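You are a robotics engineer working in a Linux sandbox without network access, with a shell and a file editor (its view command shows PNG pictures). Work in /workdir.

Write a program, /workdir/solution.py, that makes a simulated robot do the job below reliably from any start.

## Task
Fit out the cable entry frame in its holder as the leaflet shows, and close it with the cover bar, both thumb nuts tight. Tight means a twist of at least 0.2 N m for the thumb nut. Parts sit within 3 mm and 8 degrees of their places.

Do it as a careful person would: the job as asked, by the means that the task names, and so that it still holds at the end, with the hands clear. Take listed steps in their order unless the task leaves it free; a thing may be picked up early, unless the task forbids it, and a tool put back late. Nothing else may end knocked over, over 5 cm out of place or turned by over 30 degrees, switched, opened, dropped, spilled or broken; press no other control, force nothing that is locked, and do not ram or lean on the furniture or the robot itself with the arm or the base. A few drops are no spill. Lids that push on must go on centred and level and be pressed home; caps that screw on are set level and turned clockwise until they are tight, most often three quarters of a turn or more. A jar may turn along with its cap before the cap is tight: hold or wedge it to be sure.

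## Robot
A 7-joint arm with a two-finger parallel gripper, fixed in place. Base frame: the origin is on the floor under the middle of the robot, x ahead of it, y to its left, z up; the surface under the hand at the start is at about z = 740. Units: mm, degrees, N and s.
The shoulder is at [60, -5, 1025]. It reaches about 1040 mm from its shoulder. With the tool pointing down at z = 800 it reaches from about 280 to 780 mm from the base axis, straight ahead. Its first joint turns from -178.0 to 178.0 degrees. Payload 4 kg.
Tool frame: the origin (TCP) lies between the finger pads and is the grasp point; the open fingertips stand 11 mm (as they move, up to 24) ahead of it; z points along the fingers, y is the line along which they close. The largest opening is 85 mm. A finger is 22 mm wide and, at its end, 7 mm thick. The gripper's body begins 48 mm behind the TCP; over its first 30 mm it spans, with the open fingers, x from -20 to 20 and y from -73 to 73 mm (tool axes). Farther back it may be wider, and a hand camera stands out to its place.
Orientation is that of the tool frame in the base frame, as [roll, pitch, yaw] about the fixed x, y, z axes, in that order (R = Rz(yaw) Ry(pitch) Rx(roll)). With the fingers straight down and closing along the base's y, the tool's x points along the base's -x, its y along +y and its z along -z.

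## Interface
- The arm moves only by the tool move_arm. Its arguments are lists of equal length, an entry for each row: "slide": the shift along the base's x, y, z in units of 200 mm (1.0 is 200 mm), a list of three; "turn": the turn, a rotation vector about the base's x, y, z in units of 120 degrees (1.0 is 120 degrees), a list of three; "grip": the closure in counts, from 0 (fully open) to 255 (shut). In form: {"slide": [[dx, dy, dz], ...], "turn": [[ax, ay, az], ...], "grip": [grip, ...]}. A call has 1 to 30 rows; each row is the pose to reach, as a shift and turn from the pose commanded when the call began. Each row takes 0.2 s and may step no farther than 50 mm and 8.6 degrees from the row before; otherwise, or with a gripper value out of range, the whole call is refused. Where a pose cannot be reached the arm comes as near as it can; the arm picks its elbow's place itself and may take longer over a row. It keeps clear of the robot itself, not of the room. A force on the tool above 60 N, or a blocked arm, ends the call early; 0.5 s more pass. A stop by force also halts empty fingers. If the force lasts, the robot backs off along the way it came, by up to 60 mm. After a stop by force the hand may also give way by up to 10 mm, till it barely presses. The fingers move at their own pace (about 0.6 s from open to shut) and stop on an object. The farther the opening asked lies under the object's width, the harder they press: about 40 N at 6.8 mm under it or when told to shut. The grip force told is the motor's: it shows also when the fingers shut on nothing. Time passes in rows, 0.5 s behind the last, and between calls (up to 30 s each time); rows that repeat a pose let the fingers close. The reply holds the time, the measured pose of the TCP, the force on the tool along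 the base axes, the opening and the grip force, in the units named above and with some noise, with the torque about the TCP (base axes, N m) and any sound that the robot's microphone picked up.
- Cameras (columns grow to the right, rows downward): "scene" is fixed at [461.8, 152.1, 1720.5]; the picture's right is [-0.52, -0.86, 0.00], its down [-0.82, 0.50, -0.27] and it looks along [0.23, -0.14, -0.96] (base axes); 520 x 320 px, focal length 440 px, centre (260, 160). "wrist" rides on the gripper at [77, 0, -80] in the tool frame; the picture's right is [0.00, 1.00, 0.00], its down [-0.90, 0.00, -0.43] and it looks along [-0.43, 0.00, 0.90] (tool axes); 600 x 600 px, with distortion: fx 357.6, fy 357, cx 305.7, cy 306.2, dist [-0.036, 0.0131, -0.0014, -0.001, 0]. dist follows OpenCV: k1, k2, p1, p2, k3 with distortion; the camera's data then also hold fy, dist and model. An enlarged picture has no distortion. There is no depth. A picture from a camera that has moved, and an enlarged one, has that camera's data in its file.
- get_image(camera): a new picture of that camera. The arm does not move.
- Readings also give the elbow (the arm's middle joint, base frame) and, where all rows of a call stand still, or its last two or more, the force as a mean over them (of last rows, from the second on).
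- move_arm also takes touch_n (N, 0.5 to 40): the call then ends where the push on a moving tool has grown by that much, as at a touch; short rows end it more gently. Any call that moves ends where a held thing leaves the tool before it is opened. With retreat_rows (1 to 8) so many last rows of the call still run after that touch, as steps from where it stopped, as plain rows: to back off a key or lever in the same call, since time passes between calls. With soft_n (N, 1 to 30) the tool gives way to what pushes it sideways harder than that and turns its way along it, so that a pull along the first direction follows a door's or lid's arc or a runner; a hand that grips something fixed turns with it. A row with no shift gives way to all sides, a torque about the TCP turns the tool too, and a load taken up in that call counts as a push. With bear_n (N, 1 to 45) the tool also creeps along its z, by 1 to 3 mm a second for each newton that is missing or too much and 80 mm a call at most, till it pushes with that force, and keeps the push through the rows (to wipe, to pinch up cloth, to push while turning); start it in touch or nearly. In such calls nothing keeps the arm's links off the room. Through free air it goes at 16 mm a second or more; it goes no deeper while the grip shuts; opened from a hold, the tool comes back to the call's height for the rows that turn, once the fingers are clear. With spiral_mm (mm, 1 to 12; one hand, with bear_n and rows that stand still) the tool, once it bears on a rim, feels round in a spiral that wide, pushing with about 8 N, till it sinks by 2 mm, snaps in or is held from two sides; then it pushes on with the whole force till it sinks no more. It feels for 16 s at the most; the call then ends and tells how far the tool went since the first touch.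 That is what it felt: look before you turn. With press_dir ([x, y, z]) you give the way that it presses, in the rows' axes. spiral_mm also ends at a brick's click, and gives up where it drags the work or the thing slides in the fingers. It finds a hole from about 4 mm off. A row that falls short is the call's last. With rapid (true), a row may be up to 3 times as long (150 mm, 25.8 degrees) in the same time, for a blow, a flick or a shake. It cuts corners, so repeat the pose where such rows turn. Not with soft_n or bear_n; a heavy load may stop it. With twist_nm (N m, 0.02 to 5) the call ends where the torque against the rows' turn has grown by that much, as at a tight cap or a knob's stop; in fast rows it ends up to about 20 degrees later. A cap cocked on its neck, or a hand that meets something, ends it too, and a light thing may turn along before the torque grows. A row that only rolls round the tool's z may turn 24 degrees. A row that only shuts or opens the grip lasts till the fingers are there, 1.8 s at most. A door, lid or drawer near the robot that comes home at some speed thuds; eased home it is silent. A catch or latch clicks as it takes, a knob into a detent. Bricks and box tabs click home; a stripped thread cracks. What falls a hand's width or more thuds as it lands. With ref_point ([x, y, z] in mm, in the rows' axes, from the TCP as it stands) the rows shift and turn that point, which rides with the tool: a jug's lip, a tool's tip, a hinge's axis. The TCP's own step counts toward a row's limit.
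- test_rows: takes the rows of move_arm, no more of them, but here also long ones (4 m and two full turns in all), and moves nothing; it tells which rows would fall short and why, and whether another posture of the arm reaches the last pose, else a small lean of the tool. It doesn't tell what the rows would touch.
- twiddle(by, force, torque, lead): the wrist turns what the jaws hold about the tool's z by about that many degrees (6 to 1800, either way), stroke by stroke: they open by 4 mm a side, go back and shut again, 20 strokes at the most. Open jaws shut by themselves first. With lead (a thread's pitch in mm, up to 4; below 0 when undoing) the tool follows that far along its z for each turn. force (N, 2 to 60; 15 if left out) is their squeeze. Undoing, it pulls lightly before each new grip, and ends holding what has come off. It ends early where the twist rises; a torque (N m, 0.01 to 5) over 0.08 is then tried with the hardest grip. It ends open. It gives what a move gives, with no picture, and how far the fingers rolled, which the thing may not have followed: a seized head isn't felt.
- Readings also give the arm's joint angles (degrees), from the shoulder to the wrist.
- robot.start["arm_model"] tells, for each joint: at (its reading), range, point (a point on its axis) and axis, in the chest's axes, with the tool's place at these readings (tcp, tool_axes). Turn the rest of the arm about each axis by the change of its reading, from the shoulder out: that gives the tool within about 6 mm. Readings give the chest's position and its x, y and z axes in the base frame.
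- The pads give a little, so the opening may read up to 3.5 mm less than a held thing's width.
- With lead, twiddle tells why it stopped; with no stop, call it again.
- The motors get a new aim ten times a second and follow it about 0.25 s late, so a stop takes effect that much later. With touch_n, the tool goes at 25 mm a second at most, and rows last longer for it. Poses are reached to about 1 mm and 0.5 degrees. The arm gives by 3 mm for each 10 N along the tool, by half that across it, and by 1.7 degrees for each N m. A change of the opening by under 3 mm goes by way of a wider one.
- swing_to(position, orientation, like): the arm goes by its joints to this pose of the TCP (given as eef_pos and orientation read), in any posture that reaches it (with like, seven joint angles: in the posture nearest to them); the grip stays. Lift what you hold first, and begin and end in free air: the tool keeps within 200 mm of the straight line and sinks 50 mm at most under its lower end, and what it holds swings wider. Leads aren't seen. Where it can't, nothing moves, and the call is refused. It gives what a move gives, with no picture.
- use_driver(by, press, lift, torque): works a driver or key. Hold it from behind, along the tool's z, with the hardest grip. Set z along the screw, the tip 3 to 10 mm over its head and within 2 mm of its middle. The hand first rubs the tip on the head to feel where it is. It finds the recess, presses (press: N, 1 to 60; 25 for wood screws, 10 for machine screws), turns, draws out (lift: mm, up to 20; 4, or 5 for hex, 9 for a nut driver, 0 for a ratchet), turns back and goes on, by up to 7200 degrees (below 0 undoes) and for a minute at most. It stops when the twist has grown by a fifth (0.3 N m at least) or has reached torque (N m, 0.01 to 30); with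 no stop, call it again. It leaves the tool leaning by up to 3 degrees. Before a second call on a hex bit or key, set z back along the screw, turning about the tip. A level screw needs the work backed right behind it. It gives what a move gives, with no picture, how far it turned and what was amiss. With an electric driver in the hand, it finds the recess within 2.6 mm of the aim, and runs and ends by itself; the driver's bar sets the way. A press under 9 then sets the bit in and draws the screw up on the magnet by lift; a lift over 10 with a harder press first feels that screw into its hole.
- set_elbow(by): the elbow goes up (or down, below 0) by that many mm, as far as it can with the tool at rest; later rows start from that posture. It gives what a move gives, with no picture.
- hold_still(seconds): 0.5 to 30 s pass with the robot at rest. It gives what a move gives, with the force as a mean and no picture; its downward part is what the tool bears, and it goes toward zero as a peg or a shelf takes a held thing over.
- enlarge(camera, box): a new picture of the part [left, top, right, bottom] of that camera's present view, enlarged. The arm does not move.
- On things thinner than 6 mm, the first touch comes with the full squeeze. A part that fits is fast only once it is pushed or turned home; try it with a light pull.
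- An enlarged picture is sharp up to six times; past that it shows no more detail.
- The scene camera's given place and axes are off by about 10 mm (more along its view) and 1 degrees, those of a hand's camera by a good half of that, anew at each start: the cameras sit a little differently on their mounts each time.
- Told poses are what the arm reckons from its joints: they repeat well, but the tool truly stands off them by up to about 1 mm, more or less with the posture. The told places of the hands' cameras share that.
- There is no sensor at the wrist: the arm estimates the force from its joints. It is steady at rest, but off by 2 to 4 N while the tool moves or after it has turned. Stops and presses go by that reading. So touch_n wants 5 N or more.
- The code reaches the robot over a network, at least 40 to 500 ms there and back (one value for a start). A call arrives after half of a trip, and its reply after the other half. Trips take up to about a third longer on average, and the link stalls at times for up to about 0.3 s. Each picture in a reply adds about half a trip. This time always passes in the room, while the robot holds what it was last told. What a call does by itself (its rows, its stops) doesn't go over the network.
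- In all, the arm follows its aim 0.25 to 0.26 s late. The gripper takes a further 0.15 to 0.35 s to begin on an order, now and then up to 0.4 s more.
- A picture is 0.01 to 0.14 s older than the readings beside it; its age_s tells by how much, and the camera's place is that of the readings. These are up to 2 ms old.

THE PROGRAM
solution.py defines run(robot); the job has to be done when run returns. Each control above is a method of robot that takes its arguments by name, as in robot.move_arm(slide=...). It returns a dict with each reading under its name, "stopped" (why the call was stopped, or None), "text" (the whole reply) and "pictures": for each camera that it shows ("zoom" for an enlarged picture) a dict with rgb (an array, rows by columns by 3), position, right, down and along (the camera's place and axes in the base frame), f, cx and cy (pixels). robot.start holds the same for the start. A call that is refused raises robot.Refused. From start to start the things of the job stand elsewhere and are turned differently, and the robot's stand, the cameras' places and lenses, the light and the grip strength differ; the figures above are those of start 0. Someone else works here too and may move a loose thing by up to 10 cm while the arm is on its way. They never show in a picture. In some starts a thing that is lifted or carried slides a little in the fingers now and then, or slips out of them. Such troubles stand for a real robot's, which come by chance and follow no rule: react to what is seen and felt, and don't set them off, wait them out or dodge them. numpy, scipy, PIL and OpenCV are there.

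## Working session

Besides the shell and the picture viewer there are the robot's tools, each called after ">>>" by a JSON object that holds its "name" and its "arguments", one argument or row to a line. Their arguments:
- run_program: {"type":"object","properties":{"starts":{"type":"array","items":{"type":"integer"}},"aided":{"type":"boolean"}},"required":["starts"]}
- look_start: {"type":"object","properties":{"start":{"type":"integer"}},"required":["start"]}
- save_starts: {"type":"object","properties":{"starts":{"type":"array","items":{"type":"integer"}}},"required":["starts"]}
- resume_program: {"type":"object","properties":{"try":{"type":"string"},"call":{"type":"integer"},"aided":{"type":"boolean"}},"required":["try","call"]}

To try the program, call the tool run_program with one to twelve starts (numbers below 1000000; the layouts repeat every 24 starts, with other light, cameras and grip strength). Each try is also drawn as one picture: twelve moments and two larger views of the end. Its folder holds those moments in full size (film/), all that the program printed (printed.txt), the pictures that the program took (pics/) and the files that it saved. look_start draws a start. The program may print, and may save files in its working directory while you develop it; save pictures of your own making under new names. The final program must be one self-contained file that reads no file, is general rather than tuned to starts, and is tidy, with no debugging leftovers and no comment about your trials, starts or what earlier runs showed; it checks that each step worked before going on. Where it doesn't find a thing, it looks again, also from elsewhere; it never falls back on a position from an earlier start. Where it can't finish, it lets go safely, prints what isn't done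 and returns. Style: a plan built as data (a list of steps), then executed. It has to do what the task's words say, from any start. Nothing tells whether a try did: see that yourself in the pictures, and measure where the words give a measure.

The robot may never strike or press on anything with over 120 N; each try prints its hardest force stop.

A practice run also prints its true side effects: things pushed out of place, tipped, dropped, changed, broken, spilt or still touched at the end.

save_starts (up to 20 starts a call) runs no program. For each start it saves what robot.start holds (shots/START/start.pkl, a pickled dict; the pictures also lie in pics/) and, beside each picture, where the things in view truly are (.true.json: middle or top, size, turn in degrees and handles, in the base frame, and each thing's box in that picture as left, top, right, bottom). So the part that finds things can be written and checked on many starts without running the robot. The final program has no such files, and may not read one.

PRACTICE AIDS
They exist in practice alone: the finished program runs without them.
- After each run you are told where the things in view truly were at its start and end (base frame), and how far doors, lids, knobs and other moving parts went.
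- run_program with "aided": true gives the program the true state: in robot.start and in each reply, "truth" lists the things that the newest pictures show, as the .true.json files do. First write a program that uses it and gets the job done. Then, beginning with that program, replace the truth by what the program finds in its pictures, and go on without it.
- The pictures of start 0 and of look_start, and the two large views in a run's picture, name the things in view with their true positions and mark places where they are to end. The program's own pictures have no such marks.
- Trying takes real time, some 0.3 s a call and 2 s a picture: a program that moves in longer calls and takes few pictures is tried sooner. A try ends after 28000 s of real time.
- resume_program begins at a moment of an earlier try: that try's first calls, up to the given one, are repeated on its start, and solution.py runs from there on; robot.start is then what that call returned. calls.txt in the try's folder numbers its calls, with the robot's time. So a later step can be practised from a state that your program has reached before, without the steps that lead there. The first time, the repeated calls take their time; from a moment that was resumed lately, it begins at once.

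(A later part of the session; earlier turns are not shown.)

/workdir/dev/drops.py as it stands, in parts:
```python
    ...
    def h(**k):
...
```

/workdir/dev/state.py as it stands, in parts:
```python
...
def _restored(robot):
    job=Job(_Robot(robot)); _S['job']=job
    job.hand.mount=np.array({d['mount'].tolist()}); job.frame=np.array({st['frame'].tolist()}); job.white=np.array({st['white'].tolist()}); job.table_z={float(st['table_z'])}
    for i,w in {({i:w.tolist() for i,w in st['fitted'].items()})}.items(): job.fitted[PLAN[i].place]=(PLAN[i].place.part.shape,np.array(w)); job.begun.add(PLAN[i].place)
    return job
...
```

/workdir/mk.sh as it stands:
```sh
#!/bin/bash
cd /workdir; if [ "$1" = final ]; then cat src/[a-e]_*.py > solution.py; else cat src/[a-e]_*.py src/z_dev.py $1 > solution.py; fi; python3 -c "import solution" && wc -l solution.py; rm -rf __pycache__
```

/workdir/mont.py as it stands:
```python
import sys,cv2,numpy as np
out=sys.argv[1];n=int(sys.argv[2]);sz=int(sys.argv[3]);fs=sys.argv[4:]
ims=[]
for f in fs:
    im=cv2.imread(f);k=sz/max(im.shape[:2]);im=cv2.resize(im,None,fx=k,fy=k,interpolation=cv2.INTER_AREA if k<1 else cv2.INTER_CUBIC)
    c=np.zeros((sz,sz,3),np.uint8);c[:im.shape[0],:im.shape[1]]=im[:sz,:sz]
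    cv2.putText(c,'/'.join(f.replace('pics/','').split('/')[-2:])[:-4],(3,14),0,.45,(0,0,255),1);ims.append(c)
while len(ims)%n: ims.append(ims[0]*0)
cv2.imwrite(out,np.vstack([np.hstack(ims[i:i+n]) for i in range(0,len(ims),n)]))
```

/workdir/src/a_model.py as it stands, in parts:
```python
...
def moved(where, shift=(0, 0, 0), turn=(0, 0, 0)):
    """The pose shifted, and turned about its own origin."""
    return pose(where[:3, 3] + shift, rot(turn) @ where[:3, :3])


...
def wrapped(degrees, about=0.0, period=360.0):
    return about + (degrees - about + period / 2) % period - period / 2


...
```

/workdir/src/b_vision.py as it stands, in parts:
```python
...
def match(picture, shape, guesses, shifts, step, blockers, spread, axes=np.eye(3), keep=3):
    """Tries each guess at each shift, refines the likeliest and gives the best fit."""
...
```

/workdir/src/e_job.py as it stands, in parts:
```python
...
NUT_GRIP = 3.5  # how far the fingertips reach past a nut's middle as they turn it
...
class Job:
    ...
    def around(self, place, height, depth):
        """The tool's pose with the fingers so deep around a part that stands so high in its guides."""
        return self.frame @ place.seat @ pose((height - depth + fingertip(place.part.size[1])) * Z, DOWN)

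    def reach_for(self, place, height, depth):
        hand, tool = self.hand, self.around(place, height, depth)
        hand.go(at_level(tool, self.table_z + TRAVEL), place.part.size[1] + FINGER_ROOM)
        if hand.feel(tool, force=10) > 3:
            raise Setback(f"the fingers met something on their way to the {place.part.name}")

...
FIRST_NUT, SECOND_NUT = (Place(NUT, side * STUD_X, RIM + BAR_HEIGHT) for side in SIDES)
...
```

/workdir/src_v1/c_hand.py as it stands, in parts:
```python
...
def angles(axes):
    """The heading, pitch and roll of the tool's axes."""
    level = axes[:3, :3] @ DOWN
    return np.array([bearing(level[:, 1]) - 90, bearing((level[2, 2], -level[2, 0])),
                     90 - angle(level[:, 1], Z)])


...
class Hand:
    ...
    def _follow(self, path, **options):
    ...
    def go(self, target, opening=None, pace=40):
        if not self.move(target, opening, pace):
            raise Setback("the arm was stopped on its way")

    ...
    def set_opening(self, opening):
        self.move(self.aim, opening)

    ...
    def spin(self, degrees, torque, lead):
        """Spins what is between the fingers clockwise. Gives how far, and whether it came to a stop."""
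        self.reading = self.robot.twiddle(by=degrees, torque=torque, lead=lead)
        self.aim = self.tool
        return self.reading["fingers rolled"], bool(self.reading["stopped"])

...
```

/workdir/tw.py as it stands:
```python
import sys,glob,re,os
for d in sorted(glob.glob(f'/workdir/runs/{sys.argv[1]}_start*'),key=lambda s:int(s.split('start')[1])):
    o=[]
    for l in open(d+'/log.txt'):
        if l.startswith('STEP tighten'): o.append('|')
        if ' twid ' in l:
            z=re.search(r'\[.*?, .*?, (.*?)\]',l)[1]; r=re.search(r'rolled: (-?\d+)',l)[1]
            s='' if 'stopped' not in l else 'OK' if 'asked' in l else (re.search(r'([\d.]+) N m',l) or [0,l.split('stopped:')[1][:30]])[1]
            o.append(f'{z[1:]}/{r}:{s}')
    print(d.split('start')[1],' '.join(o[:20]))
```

>>> {"name": "run_program", "arguments": {
  "starts": [13,14,15,16],
  "aided": true
}}

```text
start 13: the program ran to its end; ended at 993 s after 378 calls; force stops 0; side effects: none; picture: runs/019_start13/film.png
truly, at the start (base frame, mm): large grey grommet middle [683.0, 243.0, 761.0], turned -112.0 degrees; large blue grommet middle [562.0, -20.0, 761.0], turned -81.0 degrees; small green grommet middle [585.0, 191.0, 750.0], turned -97.0 degrees; small red grommet middle [524.0, -172.0, 750.0], turned -94.0 degrees; cover bar middle [779.0, 265.0, 761.0], turned -91.0 degrees; thumb nut middle [731.0, -144.0, 755.0], turned -69.0 degrees; thumb nut middle [751.0, -197.0, 755.0], turned -69.0 degrees; entry frame middle [690.0, 50.0, 790.0], turned -90.0 degrees; nut board middle [741.0, -170.0, 748.0], turned -69.0 degrees
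truly, at the end (base frame, mm): large grey grommet middle [690.0, 88.0, 785.0], turned -90.0 degrees; large blue grommet middle [690.0, 18.0, 785.0], turned -90.0 degrees; small green grommet middle [690.0, 54.0, 774.0], turned -90.0 degrees; small red grommet middle [690.0, 54.0, 795.0], turned -90.0 degrees; cover bar middle [689.0, 49.0, 811.0], turned -90.0 degrees; thumb nut middle [690.0, 115.0, 824.0], turned -99.0 degrees; thumb nut middle [690.0, -17.0, 824.0], turned -111.0 degrees; entry frame middle [690.0, 49.0, 790.0], turned -90.0 degrees; nut board middle [741.0, -170.0, 748.0], turned -69.0 degrees; leaflet middle [961.0, -61.0, 873.0], turned -73.0 degrees; bar rest middle [779.0, 265.0, 748.0], turned -91.0 degrees
fit the grey grommet: the large grey grommet is not in the fingers
fit the cover bar: the cover bar is not in the fingers
put on the first thumb nut: the thumb nut is not in the fingers
put on the first thumb nut: the thumb nut needs another grasp
put on the second thumb nut: the thumb nut needs another grasp
The frame is fitted out and closed, and both thumb nuts are tight.

start 14: the program ran to its end; ended at 1396 s after 382 calls; force stops 0; side effects: entry frame tipped; picture: runs/019_start14/film.png
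truly, at the start (base frame, mm): large grey grommet middle [602.0, 80.0, 761.0], turned -94.0 degrees; large blue grommet middle [570.0, -119.0, 761.0], turned -114.0 degrees; small green grommet middle [687.0, 282.0, 750.0], turned -86.0 degrees; small red grommet middle [669.0, -231.0, 750.0], turned -122.0 degrees; cover bar middle [773.0, 250.0, 761.0], turned -76.0 degrees; thumb nut middle [787.0, -42.0, 755.0], turned -95.0 degrees; thumb nut middle [782.0, -98.0, 755.0], turned -95.0 degrees; entry frame middle [690.0, 50.0, 790.0], turned -90.0 degrees
truly, at the end (base frame, mm): large grey grommet middle [750.0, 92.0, 756.0], turned 90.0 degrees; large blue grommet middle [682.0, 19.0, 770.0], turned -90.0 degrees; small green grommet middle [740.0, 57.0, 760.0], turned -90.0 degrees; small red grommet middle [760.0, 57.0, 753.0], turned -90.0 degrees; cover bar middle [773.0, 250.0, 761.0], turned -76.0 degrees; thumb nut middle [788.0, -42.0, 755.0], turned -95.0 degrees; thumb nut middle [782.0, -98.0, 755.0], turned -95.0 degrees; entry frame middle [751.0, 53.0, 756.0], turned -90.0 degrees; nut board middle [785.0, -70.0, 748.0], turned -95.0 degrees; leaflet middle [954.0, -29.0, 873.0], turned -82.0 degrees; bar rest middle [773.0, 250.0, 748.0], turned -76.0 degrees
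fit the grey grommet: the large grey grommet is not in the fingers
fit the grey grommet: the large grey grommet needs another grasp
fit the red grommet: the small red grommet is not in the fingers
fit the red grommet: the small red grommet needs another grasp
fit the blue grommet: the large blue grommet is not in the fingers
fit the blue grommet: the large blue grommet is not in its seat
fit the blue grommet: the large blue grommet is not in its seat
fit the blue grommet: the fingers met something on their way to the large blue grommet
fit the blue grommet: the large blue grommet is no longer where it was
fit the blue grommet: the large blue grommet is no longer where it was
fit the blue grommet: the large blue grommet is no longer where it was
fit the blue grommet: the fingers met something on their way to the large blue grommet
Not done: fit the blue grommet; fit the cover bar; put on the first thumb nut; tighten the first thumb nut; put on the second thumb nut; tighten the second thumb nut

start 15: the program ran to its end; ended at 1314 s after 540 calls; force stops 0; side effects: none; picture: runs/019_start15/film.png
truly, at the start (base frame, mm): large grey grommet middle [594.0, 209.0, 761.0], turned -85.0 degrees; large blue grommet middle [646.0, -140.0, 761.0], turned -84.0 degrees; small green grommet middle [552.0, 322.0, 750.0], turned -105.0 degrees; small red grommet middle [556.0, -198.0, 750.0], turned -68.0 degrees; cover bar middle [751.0, 218.0, 761.0], turned -62.0 degrees; thumb nut middle [717.0, -174.0, 755.0], turned -53.0 degrees; thumb nut middle [751.0, -219.0, 755.0], turned -53.0 degrees; entry frame middle [690.0, 50.0, 790.0], turned -90.0 degrees; nut board middle [734.0, -197.0, 748.0], turned -53.0 degrees
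truly, at the end (base frame, mm): large grey grommet middle [690.0, 89.0, 785.0], turned -90.0 degrees; large blue grommet middle [690.0, 19.0, 785.0], turned -90.0 degrees; small green grommet middle [690.0, 53.0, 774.0], turned -90.0 degrees; small red grommet middle [690.0, 53.0, 795.0], turned -90.0 degrees; cover bar middle [690.0, 50.0, 811.0], turned -90.0 degrees; thumb nut middle [690.0, 116.0, 824.0], turned -66.0 degrees; thumb nut middle [690.0, -16.0, 824.0], turned -76.0 degrees; entry frame middle [690.0, 50.0, 790.0], turned -90.0 degrees; nut board middle [734.0, -197.0, 748.0], turned -53.0 degrees; bar rest middle [751.0, 218.0, 748.0], turned -62.0 degrees; leaflet middle [1007.0, 27.0, 873.0], turned -103.0 degrees
fit the grey grommet: the large grey grommet is not in the fingers
fit the green grommet: the small green grommet is not in the fingers
fit the green grommet: the small green grommet needs another grasp
put on the first thumb nut: the thumb nut is not in the fingers
put on the second thumb nut: the thumb nut is not in the fingers
put on the second thumb nut: the thumb nut needs another grasp
put on the second thumb nut: the thumb nut needs another grasp
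tighten the second thumb nut: the thumb nut is not tight on the bar
The frame is fitted out and closed, and both thumb nuts are tight.

start 16: the program ran to its end; ended at 2682 s after 1653 calls; force stops 0; side effects: none; picture: runs/019_start16/film.png
truly, at the start (base frame, mm): large grey grommet middle [708.0, 201.0, 761.0], turned -94.0 degrees; large blue grommet middle [598.0, 6.0, 761.0], turned -69.0 degrees; small green grommet middle [644.0, 337.0, 750.0], turned -67.0 degrees; small red grommet middle [609.0, -189.0, 750.0], turned -130.0 degrees; cover bar middle [832.0, 207.0, 761.0], turned -127.0 degrees; thumb nut middle [733.0, -120.0, 755.0], turned -119.0 degrees; thumb nut middle [706.0, -169.0, 755.0], turned -119.0 degrees
truly, at the end (base frame, mm): large grey grommet middle [690.0, 89.0, 785.0], turned -90.0 degrees; large blue grommet middle [690.0, 19.0, 785.0], turned -90.0 degrees; small green grommet middle [690.0, 53.0, 774.0], turned -90.0 degrees; small red grommet middle [690.0, 53.0, 795.0], turned 90.0 degrees; cover bar middle [690.0, 50.0, 811.0], turned -90.0 degrees; thumb nut middle [690.0, -16.0, 824.0], turned -172.0 degrees; thumb nut middle [690.0, 116.0, 824.0], turned -161.0 degrees; entry frame middle [690.0, 50.0, 790.0], turned -90.0 degrees; nut board middle [720.0, -144.0, 748.0], turned -119.0 degrees; bar rest middle [832.0, 207.0, 748.0], turned -127.0 degrees; leaflet middle [1042.0, 126.0, 873.0], turned -94.0 degrees
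fit the red grommet: the small red grommet is not in the fingers
fit the red grommet: the small red grommet needs another grasp
fit the cover bar: the cover bar is not in the fingers
put on the first thumb nut: the thumb nut is not in the fingers
put on the first thumb nut: the fingers met something on their way to the thumb nut
put on the first thumb nut: the fingers met something on their way to the thumb nut
tighten the first thumb nut: the thumb nut is not tight on the bar
tighten the first thumb nut: the thumb nut is not tight on the bar
put on the second thumb nut: the thumb nut is not in the fingers
tighten the second thumb nut: the thumb nut is not tight on the bar
tighten the second thumb nut: the thumb nut is not tight on the bar
tighten the second thumb nut: the thumb nut is not tight on the bar
tighten the second thumb nut: the thumb nut is not tight on the bar
tighten the second thumb nut: the thumb nut is not tight on the bar
tighten the second thumb nut: the thumb nut is not tight on the bar
tighten the second thumb nut: the thumb nut is not tight on the bar
tighten the second thumb nut: the thumb nut is not tight on the bar
Not done: tighten the second thumb nut
```

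```bash
cd /workdir; awk '/STEP fit the blue/{p=1} p' runs/019_start14/log.txt | head -90 | cut -c1-190
```

```text
STEP fit the blue grommet cpu 35
  #175 move  t 363.8 [585.0, 50.2, 1119.3] [-179.9   15.9   -0.3] F [-0.7  1.4 -2.4] Tz -0.16 w 85.1 j3/7 3 -5
FIT f042 p52 inspect blue sup 0.97 lik 0.97 [ 569.7 -118.4  762.5] yaw -114.1 tilt 0.2 [([570.0, -119.0, 761.0], -114.0, 0)]
  #178 move  t 369.4 [570.3, -118.6, 889.2] [-114.1   -0.2   -0.1] F [ 0.4  0.1 -1.6] Tz 0.12 w 50.4 j3/7 -7 74
  #179 move  t 370.9 [569.8, -118.8, 835.9] [-114.2   -0.2   -0. ] F [-0.1  2.1  0.1] Tz 0.05 w 50.4 j3/7 -6 74
FIT f043 p53 inspect blue sup 0.90 lik 0.90 [ 569.6 -118.6  761.3] yaw -114.0 tilt 0.0 [([570.0, -119.0, 761.0], -114.0, 0)]
  #181 move  t 373.9 [569.6, -118.8, 819.4] [-114.2   -0.2   -0.1] F [ 1.2  2.9 -1.6] Tz 0.14 w 30.4 j3/7 -6 74
  #182 move 10 t 377.8 [569.3, -118.3, 774.5] [-114.2   -0.2   -0. ] F [-0.2 -1.7  0.1] Tz -0.07 w 30.4 j3/7 -6 73
  #183 move  t 379.4 [569.3, -118.3, 774.4] [-114.2   -0.2   -0.1] F [ 0.2 -1.9  1.1] Tz -0.05 w 20.0 j3/7 -6 73
  #184 move  t 380.9 [570.2, -118.6, 799.9] [-114.1    0.1   -0.3] F [-0.2 -2.4 -0.3] Tz -0.23 w 20.0 j3/7 -6 74
  #185 move  t 382.1 [569.6, -118.3, 867.1] [-114.1    0.1   -0.2] F [ 0.7 -2.4  0.7] Tz -0.19 w 31.9 j3/7 -7 74
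  #186 move  t 383.4 [569.7, -118.4, 866.9] [-114.1    0.1   -0.2] F [ 0.1 -2.4  0.4] Tz -0.18 w 0.0 j3/7 -7 74
DROP [569.7, -118.4, 866.9]
SETBACK the large blue grommet is not in the fingers
  #187 move  t 385.0 [569.7, -118.4, 866.9] [-114.1    0.1   -0.2] F [-0.1 -2.2  0.4] Tz -0.16 w 29.9 j3/7 -7 74
  #188 move  t 386.8 [569.5, -119.0, 897.1] [-114.1    0.1   -0.2] F [-0.8 -0.9 -0.1] Tz -0.18 w 29.9 j3/7 -6 75
  #189 move  t 389.9 [584.6, 49.7, 1119.7] [-179.9   16.2    0.3] F [ 0.3 -2.2 -0.9] Tz -0.03 w 85.1 j3/7 3 -5
FIT f044 p55 inspect blue sup 0.97 lik 0.97 [ 569.8 -118.1  762.4] yaw -114.0 tilt 0.2 [([570.0, -118.0, 761.0], -114.0, 0)]
  #192 move  t 395.6 [570.1, -117.9, 889.2] [-114.1   -0.4   -0.2] F [-0.4 -2.3 -0.8] Tz 0.02 w 50.4 j3/7 -6 74
  #193 move  t 397.1 [570.0, -117.7, 836.2] [-114.1   -0.     0. ] F [ 0.3 -2.  -0.1] Tz -0.1 w 50.4 j3/7 -6 74
FIT f045 p56 inspect blue sup 0.90 lik 0.90 [ 569.9 -118.2  761.3] yaw -114.0 tilt 0.1 [([570.0, -118.0, 761.0], -114.0, 0)]
  #195 move  t 400.6 [569.7, -118.3, 819.8] [-114.1    0.    -0.1] F [ 0.5 -2.5  1.3] Tz -0.07 w 30.4 j3/7 -6 74
  #196 move 10 t 404.8 [570.0, -118.4, 774.7] [-114.1    0.    -0.1] F [-1.   2.9 -0.2] Tz 0.04 w 30.4 j3/7 -6 73
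  #197 move  t 406.5 [570.0, -118.5, 774.9] [-114.1   -0.     0. ] F [-0.8  2.3  0.2] Tz 0.01 w 20.0 j3/7 -6 73
  #198 move  t 408.1 [569.8, -117.8, 799.3] [-114.1   -0.     0. ] F [-0.8  2.7 -3.9] Tz -0.03 w 20.0 j3/7 -6 73
  #199 move  t 409.8 [569.9, -118.0, 889.7] [-114.1   -0.     0. ] F [-0.2  2.2 -1.6] Tz -0.04 w 20.0 j3/7 -6 75
FIT f046 p57 held blue sup 0.96 lik 0.96 [ 569.9 -117.9  876. ] held [ 0.1 -0.  13.7] [-0.  -0.1 -0.1] [([570.0, -118.0, 876.0], -114.0, 0)]
  #201 move  t 413.2 [689.9, 18.7, 889.4] [-89.7   0.3   0.1] F [-0.9  0.6 -2.7] Tz 0.0 w 20.0 j3/7 -11 83
FIT f047 p58 held blue sup 0.95 lik 0.95 [689.9  19.  875.7] held [ 0.2 -0.  13.7] [-0.  -0.1 -0.1] [([690.0, 19.0, 876.0], -90.0, 0)]
  #203 move 10 t 417.6 [689.9, 18.4, 845.0] [-89.7   0.3   0.1] F [-0.5  1.3  1.4] Tz -0.01 w 20.0 j3/7 -11 83
FIT f048 p59 held blue sup 0.93 lik 0.93 [689.9  18.4 828.8] held [-0.1 -0.  16.2] [-0.   3.1 -0. ] [([690.0, 19.0, 828.0], -90.0, 0)]
FRAME_FROM_HERE [-0.38, -0.15, 0.05] -0.31
  #206 move 10 t 419.6 [689.6, 20.2, 847.9] [-90.4  -3.4  -0. ] F [ 2.9 -0.2 -1.1] Tz -0.05 w 20.0 j3/7 -9 80
FIT f049 p61 held blue sup 0.92 lik 0.92 [689.6  19.1 831.7] held [-0.1 -0.  16.3] [-0.   3.1 -0. ] [([690.0, 19.0, 831.0], -90.0, 3)]
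FRAME_FROM_HERE [-0.39, -0.03, 0.05] -0.36
  #209 move 10 t 421.4 [689.5, 20.2, 847.8] [-90.4  -3.4  -0. ] F [ 0.1 -0.1 -0.3] Tz 0.0 w 20.0 j3/7 -9 80
LINE_UP blue (0, 0)
  #210 move 8 t 424.5 [690.0, 19.9, 820.2] [-90.3  -3.1  -0. ] F [-1.9  2.8 -1. ] Tz -0.01 w 20.0 j3/7 -9 80 stopped in row 13: the force on the tool changed by as much as was asked; t
  #211 move  t 426.7 [689.3, 20.9, 848.3] [-90.3  -3.2   0.1] F [ 0.5 -0.   0.9] Tz -0.11 w 20.0 j3/7 -9 80
FIT f050 p63 held blue sup 0.93 lik 0.93 [689.3  19.9 832.1] held [-0.1 -0.  16.3] [-0.   3.1 -0. ] [([689.0, 20.0, 832.0], -90.0, 3)]
FRAME_FROM_HERE [-0.23, -0.24, 0.03] -0.31
  #214 move 10 t 428.5 [689.3, 20.9, 848.2] [-90.3  -3.2   0.1] F [-0.2  0.1 -0.4] Tz 0.01 w 20.0 j3/7 -9 80
LINE_UP blue (0, 0)
  #215 move 8 t 431.8 [690.0, 19.7, 818.3] [-90.3  -2.9   0.3] F [ 1.2  0.3 -0.8] Tz 0.13 w 20.0 j3/7 -9 80 stopped in row 14: the force on the tool changed by as much as was asked; t
  #216 move  t 434.0 [688.9, 20.3, 848.3] [-90.2  -3.2  -0.1] F [ 0.3  1.8 -2. ] Tz -0.05 w 20.0 j3/7 -9 80
FIT f051 p65 held blue sup 0.95 lik 0.95 [688.8  19.5 831.9] held [ 0.1 -0.  16.5] [-0.  -0.1 -0. ] [([689.0, 19.0, 832.0], -90.0, 3)]
FRAME_FROM_HERE [0.0, 0.05, -0.04] -0.03
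  #219 move 10 t 435.8 [689.6, 17.9, 848.4] [-89.7  -0.3  -0.5] F [-0.4 -0.2  0.7] Tz 0.17 w 20.0 j3/7 -11 83
FIT f052 p67 held blue sup 0.96 lik 0.96 [689.4  18.  832. ] held [ 0.2 -0.  16.4] [-0.  -0.1 -0. ] [([689.0, 18.0, 832.0], -90.0, 1)]
FRAME_FROM_HERE [0.21, -0.08, -0.05] -0.03
  #222 move 10 t 437.5 [689.6, 17.9, 848.5] [-89.7  -0.   -0.1] F [ 0.2 -0.2  0.2] Tz 0.0 w 20.0 j3/7 -11 83
LINE_UP blue (0.7, 0)
  #223 move 8 t 441.9 [689.2, 17.7, 801.7] [-89.7  -0.   -0.1] F [-0.5 -0.4  2.3] Tz 0.02 w 20.0 j3/7 -11 82
  #224 move  t 443.8 [689.1, 17.7, 801.6] [-89.7  -0.   -0.1] F [ 0.6  0.1 -1.8] Tz 0.02 w 29.9 j3/7 -11 82
  #225 move  t 445.6 [689.4, 17.4, 829.9] [-89.7  -0.   -0.1] F [ 0.5 -0.9  0.5] Tz -0.14 w 29.9 j3/7 -11 82
  #226 move  t 447.1 [689.1, 17.7, 854.5] [-89.7  -0.   -0.1] F [ 0.1 -1.5 -1.6] Tz -0.16 w 29.9 j3/7 -11 83
  #227 move  t 448.5 [689.3, 17.7, 888.8] [-89.7  -0.   -0.1] F [-0.2  0.3  0.3] Tz -0.1 w 29.9 j3/7 -12 83
  #228 move  t 451.4 [655.1, 45.8, 906.4] [-38.  -19.9  -0.2] F [ 0.9 -2.3 -3.6] Tz -0.06 w 85.1 j3/7 -15 108
FIT f053 p69 height_over blue sup 0.63 lik 0.63 [686.9  20.8 788.5] yaw -91.2 tilt 1.7 [([689.0, 18.0, 785.0], -90.0, 0)]
HEIGHT_OVER blue None
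SETBACK the large blue grommet is not in its seat
  #230 move  t 452.8 [655.2, 45.7, 906.2] [-38.1 -19.9  -0.2] F [ 1.5 -2.5 -2.7] Tz -0.03 w 85.1 j3/7 -15 108
FIT f054 p70 height_over blue sup 0.62 lik 0.62 [687.   20.7 788.4] yaw -91.2 tilt 1.9 [([689.0, 18.0, 785.0], -90.0, 0)]
HEIGHT_OVER blue None
  #232 move  t 458.6 [584.5, 49.6, 1119.7] [-180.1   16.1   -0.2] F [-1.5  2.5 -1.1] Tz -0.24 w 85.1 j3/7 5 -5
FIT f055 p72 inspect blue sup 0.88 lik 0.88 [689.3  17.5 784.6] yaw -89.8 tilt 2.2 [([689.0, 18.0, 785.0], -90.0, 0)]
  #235 move  t 464.8 [687.6, 20.0, 889.2] [-89.9  -1.8   1.4] F [-0.6 -1.3 -0.6] Tz -0.08 w 50.4 j3/7 -11 81
  #236 move  t 466.1 [686.9, 19.8, 857.8] [-89.9  -1.8   1.4] F [ 0.4  0.9 -2.1] Tz -0.05 w 50.4 j3/7 -11 81
FIT f056 p73 inspect blue sup 0.97 lik 0.97 [688.3  19.2 786.4] yaw -90.1 tilt 2.3 [([689.0, 18.0, 785.0], -90.0, 0)]
  #238 move  t 470.3 [689.9, 18.2, 844.4] [-90.    1.1  -2.1] F [ 1.   0.3 -0.7] Tz 0.0 w 30.4 j3/7 -12 83
  #239 move 10 t 474.3 [688.9, 19.1, 799.9] [-90.    1.   -2.1] F [-2.   1.3  0.2] Tz 0.05 w 30.4 j3/7 -10 84
  #240 move  t 475.8 [689.9, 19.0, 800.2] [-90.    1.   -1.9] F [-1.2  0.6  0.8] Tz 0.0 w 20.0 j3/7 -10 84
  #241 move  t 477.4 [688.9, 18.7, 824.1] [-90.    1.   -2.2] F [-3.6 -1.8 -0.1] Tz 0.01 w 20.0 j3/7 -10 84
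  #242 move  t 478.9 [688.8, 18.6, 889.7] [-90.    1.1  -2.1] F [-1.5 -1.  -0.2] Tz -0.09 w 20.0 j3/7 -11 84
FIT f057 p74 held blue sup 0.98 lik 0.98 [688.2  17.7 875.3] held [-1.1 -0.  14.4] [-0.2 -1.1 -0.1] [([688.0, 18.0, 875.0], -90.0, 1)]
  #244 move  t 480.6 [689.8, 19.6, 889.7] [-90.    1.1  -0.3] F [-3.4 -1.1  0.6] Tz -0.09 w 20.0 j3/7 -11 84
FIT f058 p75 held blue sup 0.98 lik 0.98 [689.7  18.8 875.3] held [-1.1 -0.  14.4] [-0.2 -1.1 -0.1] [([690.0, 19.0, 875.0], -90.0, 0)]
  #246 move 10 t 485.0 [689.6, 19.5, 846.2] [-90.    1.1  -0.3] F [ 2.   1.2 -1.5] Tz 0.09 w 20.0 j3/7 -11 83
FIT f059 p76 held blue sup 0.97 lik 0.97 [689.5  18.6 831.7] held [-1.1 -0.  14.4] [-0.2 -1.2 -0. ] [([690.0, 19.0, 831.0], -90.0, 0)]
FRAME_FROM_HERE [0.03, -0.39, -0.01] -0.07
  #249 move 10 t 486.7 [689.7, 19.5, 846.3] [-90.    1.1  -0.3] F [ 0.3 -0.1 -0.3] Tz -0.01 w 20.0 j3/7 -11 83
LINE_UP blue (0, 0)
  #250 move 8 t 490.7 [690.1, 19.4, 805.9] [-90.   1.   0.] F [-0.7  1.6 -0.2] Tz -0.04 w 20.0 j3/7 -11 83 stopped in row 17: the force on the tool changed by as much as was asked; t
  #251 move  t 492.3 [689.7, 19.6, 806.4] [-90.    1.4  -0.2] F [-0.7  1.9  1.6] Tz -0.18 w 29.9 j3/7 -11 83
  #252 move  t 493.8 [689.3, 19.1, 837.0] [-90.    1.4  -0.2] F [-0.3 -0.   1.2] Tz -0.13 w 29.9 j3/7 -11 83
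  #253 move  t 495.4 [689.4, 19.1, 861.3] [-90.    1.4  -0.2] F [-0.9 -0.8  1. ] Tz -0.13 w 29.9 j3/7 -11 84
  #254 move  t 496.7 [689.4, 19.3, 889.7] [-90.    1.4  -0.2] F [-0.8  0.8  0.2] Tz -0.09 w 29.9 j3/7 -12 84
  #255 move  t 499.7 [654.2, 46.4, 907.2] [-37.9 -19.7   0.2] F [ 0.5 -0.8 -0.9] Tz -0.09 w 85.1 j3/7 -15 109
FIT f060 p78 height_over blue sup 0.28 lik 0.02 [690.   18.5 810.4] yaw -90.0 tilt 1.0 [([682.0, 19.0, 770.0], -90.0, 61)]
HEIGHT_OVER blue None
```

```bash
cd /workdir && for s in 13 15 16; do echo $s $(grep -h 'WRING\|STEP tigh' runs/019_start$s/log.txt | sed 's/STEP.*/|/;s/WRING//;s/ grip /@/'); done; cat dy.py
```

```text
13 | 0.24@28 0.25@28 | 0.28@29 0.29@29
15 | 0.36@24 0.34@24 | 0.23@24 0.14@24 0.14@24 0.16@24 0.18@24 0.15@24 0.23@24 0.30@24
16 | 0.09@33 0.07@33 0.11@33 0.08@33 0.11@33 0.10@33 0.16@33 0.17@33 0.13@33 0.14@33 0.15@33 0.16@33 0.17@33 0.20@33 0.19@33 0.23@33 0.21@33 | 0.11@33 0.12@33 0.11@33 0.16@33 0.16@33 0.18@33 0.11@33 0.15@33 0.16@33 0.14@33 0.15@33 0.17@33 0.14@33 0.14@33 0.16@33 0.18@33 0.16@33 0.14@33 0.15@33 0.15@33 0.19@33 0.15@33 0.15@33 0.18@33 0.14@33 0.10@33 0.14@33 0.14@33 0.08@33 0.13@33 0.05@33 0.05@33 0.06@33 0.07@33 0.08@33 0.08@33 0.20@33 0.14@33 0.19@33 0.19@33 0.16@33 0.17@33 0.13@33 0.10@33 0.11@33 0.09@33 0.19@33 0.15@33
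import sys,glob,re,os,ast
for d in sorted(glob.glob(f'/workdir/runs/{sys.argv[1]}_start*'),key=lambda s:int(s.split('start')[1])):
    o=[];y0={}
    for l in open(d+'/log.txt'):
        if l.startswith('STEP'): side=1 if 'first' in l else -1
        if 'height_over brass' in l and '[([' in l:
            for c,y,t in ast.literal_eval(l[l.find('[(['):]):
                if c[2]>815 and (c[1]-50)*side>0:
                    if side not in y0: y0[side]=y; o.append('| z%d'%c[2])
                    elif c[2]<826: o.append(str(int((y0[side]-y+180)%360-180)))
    print(d.split('start')[1],' '.join(o))
```

```bash
cd /workdir && python3 dy.py 019; grep -n '#250\|#251\|#252\|#253\|#254\|#255' runs/019_start14/log.txt | cut -c100-400; ls runs/019_start14/film; sed -n 248,258p runs/019_start14/calls.txt | cut -c1-300; cd runs/019_start14; python3 ../../mont.py /tmp/m.png 4 400 f048* f051* f053* f055* f056* f059* f060* f061*; grep -h STEP ../019_start1[3-6]/log.txt | awk '{print $NF}' | tr '\n' ' '; ls -la --time-style=full-iso ../019_start1*/log.txt ../019_start1*/f001*
```

```text
13 | z830 29 | z830 31
14 
15 | z830 27 | z830 31 31 33
16 | z830 39 39 47 47 51 | z830 41 41 49 49 54 54 58 58 62 62 65 65 68 68 70
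j3/7 -11 83 stopped in row 17: the force on the tool changed by as much as was asked; t
9 j3/7 -11 83
9 j3/7 -11 83
9 j3/7 -11 84
9 j3/7 -12 84
1 j3/7 -15 109
00_0s.png
01_42s.png
02_86s.png
03_128s.png
04_185s.png
05_266s.png
06_369s.png
07_541s.png
08_800s.png
09_983s.png
10_1205s.png
11_1396s.png
248 485.5 s enlarge
249 486.7 s move_arm
250 490.7 s move_arm
251 492.3 s move_arm
252 493.8 s move_arm
253 495.4 s move_arm
254 496.7 s move_arm
255 499.7 s move_arm
256 499.7 s enlarge
257 501.0 s move_arm
258 501.1 s enlarge
0 5 14 17 21 27 40 60 61 73 0 4 17 21 35 1 5 14 24 30 36 43 58 59 84 0 5 10 13 35 41 52 76 78 93 -rw-r--r-- 1 agent agent  38710 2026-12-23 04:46:16.894155206 +0000 ../019_start13/f001_frame.jpg
-rw-r--r-- 1 agent agent  43437 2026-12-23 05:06:48.772875933 +0000 ../019_start13/log.txt
-rw-r--r-- 1 agent agent  39154 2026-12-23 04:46:28.355724476 +0000 ../019_start14/f001_frame.jpg
-rw-r--r-- 1 agent agent  43124 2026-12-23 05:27:23.269504165 +0000 ../019_start14/log.txt
-rw-r--r-- 1 agent agent  39676 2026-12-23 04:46:27.585380354 +0000 ../019_start15/f001_frame.jpg
-rw-r--r-- 1 agent agent  61902 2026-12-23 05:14:13.614849259 +0000 ../019_start15/log.txt
-rw-r--r-- 1 agent agent  36664 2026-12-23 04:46:21.709669718 +0000 ../019_start16/f001_frame.jpg
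-rw-r--r-- 1 agent agent 189444 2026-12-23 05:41:47.878393201 +0000 ../019_start16/log.txt
```

View /tmp/m.png

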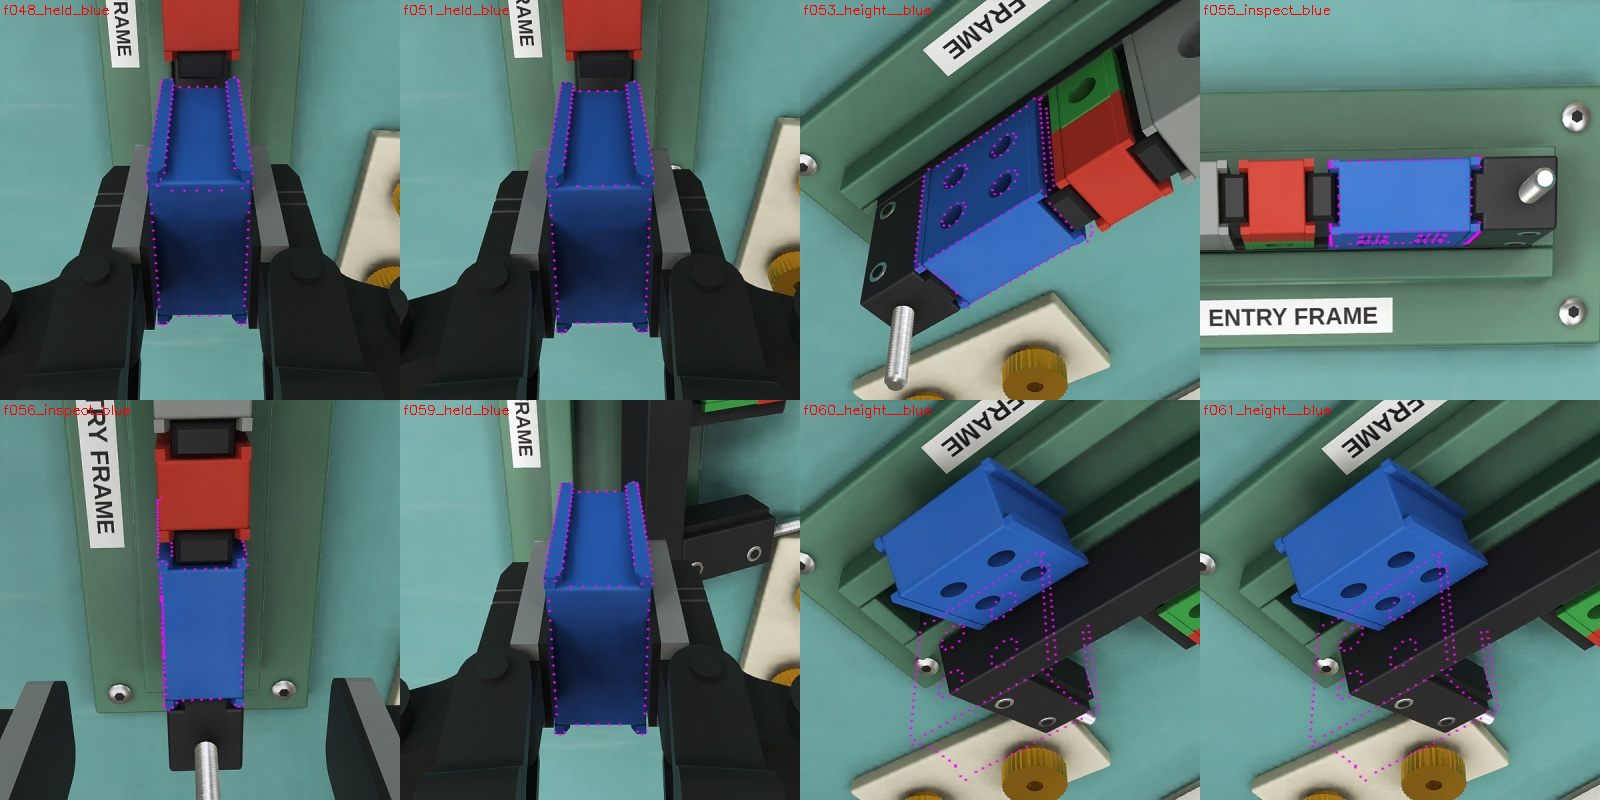

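```bash
cd /workdir && cat > tz.py <<'E'
import sys,re
for run in sys.argv[1:]:
    run,_,n=run.partition(':');print('==',run);on=False;row=[];k=0
    for l in open(f'runs/{run}/log.txt'):
        if l.startswith('STEP'): on='tighten' in l;k=0;row=[]
        if not on: continue
        m=re.match(r'\s*#\d+ (\w+) .* F (\[.*?\]) Tz (\S+) w (\S+) j3/7 \S+ \S+(.*)',l)
        if m and m[1]=='twid' and k<int(n or 9): print('   twid',m[3],m[5][:150]);row=[]
        elif m: row.append(('%d' if float(m[4])<28 else '(%d)')%round(100*float(m[3])));F=m[2];w=m[4] if float(m[4])<28 else w if 'w' in dir() else 0
        if l.startswith('WRING'):
            k+=1
            if k<=int(n or 9): print('  ',' '.join(row[-19:]),l.strip(),w)
            row=[]
E
python3 tz.py 019_start13 019_start15:4 019_start16:4; awk '/STEP tighten the first/{p=1} p' runs/019_start16/log.txt | sed -n 8,36p | cut -c1-150
```

```text
== 019_start13
   twid -0.09  fingers rolled: 900.0 strokes: 6
   twid 0.02  fingers rolled: 900.0 strokes: 6
   twid 0.12  fingers rolled: 376.0 strokes: 4 stopped: the twist at the wrist rose to the torque asked for
   (-6) -6 8 -2 5 21 24 20 11 32 26 23 7 38 45 30 17 21 (-6) WRING 0.24 grip 28 25.2
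   (-8) -6 9 -9 6 38 9 31 8 19 29 22 13 33 48 35 33 23 (12) WRING 0.25 grip 28 25.2
   twid -0.12  fingers rolled: 900.0 strokes: 6
   twid -0.03  fingers rolled: 900.0 strokes: 6
   twid 0.05  fingers rolled: 361.0 strokes: 4 stopped: the twist at the wrist rose to the torque asked for
   (-3) -4 25 38 10 -4 42 33 25 22 28 44 26 13 19 50 17 20 (6) WRING 0.28 grip 29 26.0
   (3) 0 32 39 20 1 15 27 30 26 25 48 45 23 2 39 42 30 (6) WRING 0.29 grip 29 26.0
== 019_start15
   twid 0.13  fingers rolled: 900.0 strokes: 6
   twid 0.11  fingers rolled: 900.0 strokes: 6
   twid 0.29  fingers rolled: 351.0 strokes: 4 stopped: the twist at the wrist rose to the torque asked for
   (48) 36 45 26 47 33 34 39 47 36 24 32 21 33 30 33 46 56 (36) WRING 0.36 grip 24 25.1
   (21) 19 29 21 50 43 40 36 29 32 28 23 20 48 41 40 32 39 (20) WRING 0.34 grip 24 25.1
   twid 0.09  fingers rolled: 900.0 strokes: 6
   twid -0.01  fingers rolled: 900.0 strokes: 6
   twid -0.06  fingers rolled: 361.0 strokes: 4 stopped: the twist at the wrist rose to the torque asked for
   (13) 15 9 2 12 14 39 10 16 36 26 5 7 37 30 22 15 28 (12) WRING 0.23 grip 24 25.1
   (7) 6 23 13 23 11 11 18 0 4 17 28 12 24 15 14 11 16 (5) WRING 0.14 grip 24 25.1
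   (-3) 0 9 2 2 38 18 9 -7 27 31 20 21 1 34 14 5 -3 (-2) WRING 0.14 grip 24 25.1
   (12) 13 20 12 9 14 6 17 2 9 22 28 13 21 28 20 6 20 (18) WRING 0.16 grip 24 25.7
== 019_start16
   twid -0.07  fingers rolled: 900.0 strokes: 6
   twid -0.06  fingers rolled: 900.0 strokes: 6
   twid 0.01  fingers rolled: 376.0 strokes: 4 stopped: the twist at the wrist rose to the torque asked for
   (-10) -8 22 12 15 -3 12 14 32 -5 0 21 16 -10 -15 24 10 5 (-1) WRING 0.09 grip 33 26.0
   (-13) -16 17 33 6 8 9 24 -6 -1 -8 14 14 6 -1 6 11 17 (-7) WRING 0.07 grip 33 26.0
   (-7) -10 14 31 18 -2 4 20 14 7 -10 0 10 13 11 6 35 17 (-11) WRING 0.11 grip 33 26.0
   (-5) -2 0 20 8 2 2 3 14 7 -9 3 35 20 7 -5 11 10 (0) WRING 0.08 grip 33 26.0
   twid -0.09  fingers rolled: 900.0 strokes: 6
   twid -0.07  fingers rolled: 900.0 strokes: 6
   twid 0.01  fingers rolled: 360.0 strokes: 4 stopped: the twist at the wrist rose to the torque asked for
   (-8) 0 2 1 18 27 10 9 15 12 36 12 8 -9 8 9 19 5 (-10) WRING 0.11 grip 33 25.6
   (11) 11 26 22 6 11 33 21 12 3 37 13 9 -16 3 10 10 8 (-9) WRING 0.12 grip 33 25.6
   (3) -2 25 17 8 -5 34 12 9 -6 20 19 3 1 8 21 8 8 (2) WRING 0.11 grip 33 26.0
   (-12) 1 32 29 26 0 22 14 5 15 6 25 14 14 6 37 20 11 (1) WRING 0.16 grip 33 26.0
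  #262 move  t 615.1 [689.4, 115.5, 847.9] [-90.   -0.1   0.1] F [-1.1 -0.8 -1.6] Tz 0.03 w 36.4 j3/7 -17 71
  #263 twid  t 678.6 [690.1, 115.7, 845.7] [89.9 -0.7 -0.4] F [-2.2  0.7 -1.2] Tz -0.06 w 38.4 j3/7 19 -90 fingers rolled: 900.0 strokes: 6
  #264 move  t 684.2 [689.6, 115.3, 845.6] [-89.9  -0.3  -0.2] F [-1.1  0.8 -1.9] Tz -0.1 w 36.4 j3/7 -19 70
  #265 twid  t 715.8 [690.2, 115.0, 845.0] [-236.8   -0.3   -0.2] F [-0.1  0.9 -1.7] Tz 0.01 w 38.4 j3/7 12 -61 fingers rolled: 376.0 strokes: 4 stopp
  #266 move  t 720.6 [690.1, 115.7, 844.8] [-90.4   0.1  -0.3] F [-1.3 -0.3  0.1] Tz -0.01 w 36.4 j3/7 -19 70
  #267 move  t 721.8 [689.9, 115.8, 845.1] [-90.1  -0.1  -0.1] F [-1.9 -0.5  0.1] Tz -0.1 w 36.4 j3/7 -19 70
  #268 move  t 723.5 [689.9, 115.8, 844.9] [-90.1  -0.1  -0. ] F [-1.9 -0.2 -0.4] Tz -0.08 w 25.2 j3/7 -19 70
  #269 move  t 724.3 [690.3, 115.9, 844.9] [-96.4  -0.1   0.1] F [-3.3 -1.7 -1.2] Tz 0.22 w 25.6 j3/7 -17 64
  #270 move  t 725.1 [690.3, 115.9, 844.8] [-103.7   -0.1    0.1] F [-1.6 -1.9 -1.2] Tz 0.12 w 26.0 j3/7 -16 58
  #271 move  t 725.9 [690.3, 115.6, 844.8] [-110.8   -0.1    0. ] F [-2.  -1.  -1.6] Tz 0.15 w 26.0 j3/7 -14 51
  #272 move  t 726.7 [690.4, 115.7, 844.8] [-118.1   -0.1   -0. ] F [-3.   0.  -1.8] Tz -0.03 w 25.6 j3/7 -13 45
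  #273 move  t 727.6 [690.6, 116.1, 844.8] [-124.7   -0.    -0.1] F [-2.1 -1.8 -1.6] Tz 0.12 w 25.2 j3/7 -11 39
  #274 move  t 728.4 [690.5, 116.0, 844.5] [-131.6   -0.    -0.1] F [-0.5  0.  -2.3] Tz 0.14 w 25.6 j3/7 -10 33
  #275 move  t 729.2 [690.4, 115.7, 844.5] [-138.5   -0.    -0.1] F [-0.8  1.3 -2.8] Tz 0.32 w 26.0 j3/7 -8 27
  #276 move  t 730.1 [690.4, 115.7, 844.4] [-145.8   -0.    -0.1] F [-3.3  1.  -1.3] Tz -0.05 w 25.6 j3/7 -7 20
  #277 move  t 730.9 [690.0, 115.6, 844.5] [-153.     0.1   -0.1] F [-0.9  0.3 -2.2] Tz 0.0 w 25.2 j3/7 -5 14
  #278 move  t 731.7 [690.1, 115.4, 844.4] [-159.6    0.1   -0.2] F [-0.6 -2.3 -1.7] Tz 0.21 w 25.6 j3/7 -4 8
  #279 move  t 732.6 [690.0, 115.4, 844.4] [-166.5    0.1   -0.2] F [-1.9  0.7 -2. ] Tz 0.16 w 26.0 j3/7 -2 2
  #280 move  t 733.4 [690.4, 115.5, 844.4] [-173.8    0.1   -0.2] F [ 0.9  0.4 -0.2] Tz -0.1 w 26.0 j3/7 -1 -4
  #281 move  t 735.0 [690.2, 115.3, 844.6] [-181.2   -0.    -0.3] F [-1.9 -0.3 -0.1] Tz -0.15 w 25.6 j3/7 0 -11
  #282 move  t 735.8 [690.4, 115.6, 844.7] [-187.6   -0.1   -0. ] F [-1.1 -1.2 -0.5] Tz 0.24 w 25.2 j3/7 1 -16
  #283 move  t 736.6 [690.5, 115.9, 845.2] [-194.5   -0.1   -0.1] F [-0.5 -2.6 -1.7] Tz 0.1 w 25.6 j3/7 3 -23
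  #284 move  t 737.5 [690.6, 115.8, 845.4] [-202.    -0.2   -0.1] F [-3.  -0.4 -2.6] Tz 0.05 w 26.0 j3/7 5 -29
  #285 move  t 740.0 [689.8, 116.1, 844.9] [-202.    -0.2   -0.1] F [-2.3  0.2 -2.8] Tz -0.01 w 36.8 j3/7 5 -29
WRING 0.09 grip 33
  #286 move  t 743.8 [690.1, 116.0, 845.1] [-90.4   0.2   0.4] F [-2.3  0.1 -1. ] Tz -0.13 w 36.8 j3/7 -19 70
  #287 move  t 745.5 [690.1, 116.0, 845.3] [-90.5   0.2   0.4] F [-2.5 -0.  -1.1] Tz -0.16 w 25.6 j3/7 -19 70
  #288 move  t 746.3 [690.2, 116.0, 845.3] [-96.8   0.2   0.3] F [-1.  -0.3 -0.3] Tz 0.17 w 25.2 j3/7 -17 64
  #289 move  t 747.2 [690.2, 116.1, 845.2] [-103.7    0.2    0.3] F [-1.4  0.2 -1.1] Tz 0.33 w 25.6 j3/7 -16 58
```

```bash
cd /workdir && uptime; nproc; ls runs; head -3 runs/017*/calls.txt; head -3 runs/017*/log.txt | cut -c1-150; cat dev/state.py; python3 tw.py 016 | cut -c1-250
```

```text
 05:43:56 up  4:00,  0 users,  load average: 0.05, 0.07, 0.25
2
002_start1
004_start0
005_start0
006_start0
007_start0
008_start0
009_start24
009_start25
009_start26
009_start27
009_start28
009_start29
009_start30
009_start31
009_start32
009_start33
009_start34
009_start35
010_start0
010_start25
011_start0
011_start25
012_start0
013_start0
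014_start0
015_start0
016_start1
016_start10
016_start11
016_start12
016_start2
016_start3
016_start4
016_start5
016_start6
016_start7
016_start8
016_start9
017_start3
018_start5
019_start13
019_start14
019_start15
019_start16
1 6.3 s move_arm
2 7.5 s set_elbow
3 7.7 s enlarge
  #1 move  t 617.4 [691.0, 115.6, 845.5] [-89.9  -0.2  -0.2] F [ 0.7  0.5 -0.7] Tz -0.01 w 38.4 j3/7 -19 70
  #2 set_  t 618.9 [691.0, 115.5, 845.7] [-89.9  -0.2  -0.1] F [ 1.7  0.9 -0.5] Tz -0.03 w 38.4 j3/7 -9 75 out of reach, approached as far as the arm 
  #3 move  t 620.7 [691.0, 115.5, 845.9] [-89.9  -0.2  -0.1] F [ 1.6  0.9 -0.3] Tz -0.03 w 26.0 j3/7 -9 75
# usage: state.py run stepindex -> writes dev/st.py, prints the call to resume from
exec(open('/workdir/dev/lib.py').read())
S=shots(sys.argv[1]);k=int(sys.argv[2])
d=[d for d in S.values() if d['state']['step']==k][0] if k<12 else [d for d in S.values() if d['call']>=k][0]
st=d['state']
open('/workdir/dev/st.py','w').write(f'''

def _restored(robot):
    job=Job(_Robot(robot)); _S['job']=job
    job.hand.mount=np.array({d['mount'].tolist()}); job.frame=np.array({st['frame'].tolist()}); job.white=np.array({st['white'].tolist()}); job.table_z={float(st['table_z'])}
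    for i,w in {({i:w.tolist() for i,w in st['fitted'].items()})}.items(): job.fitted[PLAN[i].place]=(PLAN[i].place.part.shape,np.array(w)); job.begun.add(PLAN[i].place)
    return job
''')
print('resume at',d['call']-1,'step',st['step'])
1 | 49.7/900: 48.2/800: 47.1/465:OK 47.1/2:OK | 50.2/900: 47.7/810: 47.2/475:OK 47.5/1:OK
2 | 48.6/900: 46.9/800: 46.0/529:OK 45.2/338: 45.6/488: 44.1/501: 42.4/173:OK 42.1/205:OK | 49.2/900: 46.9/810: 46.5/566: 46.1/282:OK 45.4/438: 45.1/451: 42.6/0: the grip shut on nothing
 45.1/820: 42.4/527: 41.7/471:OK
3 | 49.8/900: 48.9/800: 48.7/706: 47.9/730: 47.6/204:0.28 48.1/344:0.29 47.9/344:0.29 47.9/670: 46.1/571: 46.4/760: 46.6/720: 47.0/433: 46.9/830: 46.7/720: 47.0/320:0.27 47.5/750: 45.6/900: 45.9/800: 45.5/720:
4 | 49.5/900: 48.1/800: 48.3/476:OK 48.4/2:OK | 49.1/900: 47.2/810: 47.1/476:OK 47.1/2:OK
5 | 51.5/900: 50.8/800: 49.4/489:OK 49.2/750: 49.1/383:OK 49.5/204:OK | 50.5/900: 48.0/810: 46.8/608: 46.3/667: 46.8/760: 47.2/370:OK 48.1/585:OK
6 | 49.9/900: 47.6/800: 46.4/553:0.37 46.5/300:0.36 | 50.9/900: 49.0/810: 46.7/598:0.36 47.4/522: 47.2/840: 47.0/720: 47.5/204:0.37 47.6/310:0.34
7 | 50.3/900: 48.9/790: 48.1/500:0.37 47.6/750: 47.7/238:0.37 48.5/168:0.37 | 48.8/900: 46.5/810: 45.7/563:OK 46.2/164:0.39
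8 | 49.8/900: 48.6/790: 47.3/730: 48.1/180:0.32 49.0/446:0.32 | 51.0/900: 49.3/810: 48.7/564:0.33 49.2/154:0.33
9 
10 | 49.6/900: 48.2/800: 47.5/469:0.38 47.8/770: 48.4/730: 48.4/720: 48.1/720: 48.6/540: 46.0/800: 46.0/204:0.38 46.9/599:OK | 49.2/900: 47.8/810: 47.7/720: 47.8/540:OK 48.1/207:OK
11 
12 | 49.0/900: 46.8/800: 45.7/603: 45.5/830: 45.8/320:0.32 45.5/750: 45.4/435:0.31 45.2/800: 44.9/580: 45.0/760: 45.4/720: 45.4/720: 44.9/720: 42.4/720: 41.1/720: 41.1/720: 44.7/571: 44.3/760: 44.2/720:
```

```bash
cd /workdir && python3 dev/state.py 019_start15 7; cat > dev/x2.py <<'E'

def run(robot):
    job=_restored(robot); h=job.hand; pl=FIRST_NUT
    def yaw(): return [(t['centre'][2],t['yaw']) for t in robot.get_image(camera='wrist')['truth'] if t['name']=='thumb nut' and t['centre'][2]>800]
    def stroke(step,thr,ht):
        h.go(job.around(pl,ht,NUT_GRIP)); h.set_opening(0); t0=h.reading['torque'][2]; a=angles(h.tool)[0]
        h._follow([moved(h.aim,turn=-k*Z) for k in np.arange(step,101,step)],twist_nm=thr); r=h.reading; b=angles(h.tool)[0]
        h.set_opening(36)
        return '%d%s(%d>%d)'%(wrapped(a-b),'S' if r['stopped'] else '',100*t0,100*r['torque'][2])
    job.reach_for(pl,6,NUT_GRIP); ht=6
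    for step,thr in ((7,.2),(20,.2),(7,.25),(20,.25)):
        o=[]
        for _ in range(5): o.append(stroke(step,thr,ht)); ht-=.25
        print('free',step,thr,*o,yaw())
    print(h.spin(900,.08,1),h.reading['stopped'],yaw())
    for step,thr in ((7,.2),(7,.25),(20,.2),(20,.25),(3.5,.2),(3.5,.25)):
        print('seated',step,thr,stroke(step,thr,.3),yaw(),*[stroke(step,thr,.3) for _ in range(4)],yaw())
E
cat dev/st.py dev/x2.py > dev/x.py; ./mk.sh dev/x.py
```

```text
resume at 233 step 7
1407 solution.py
```

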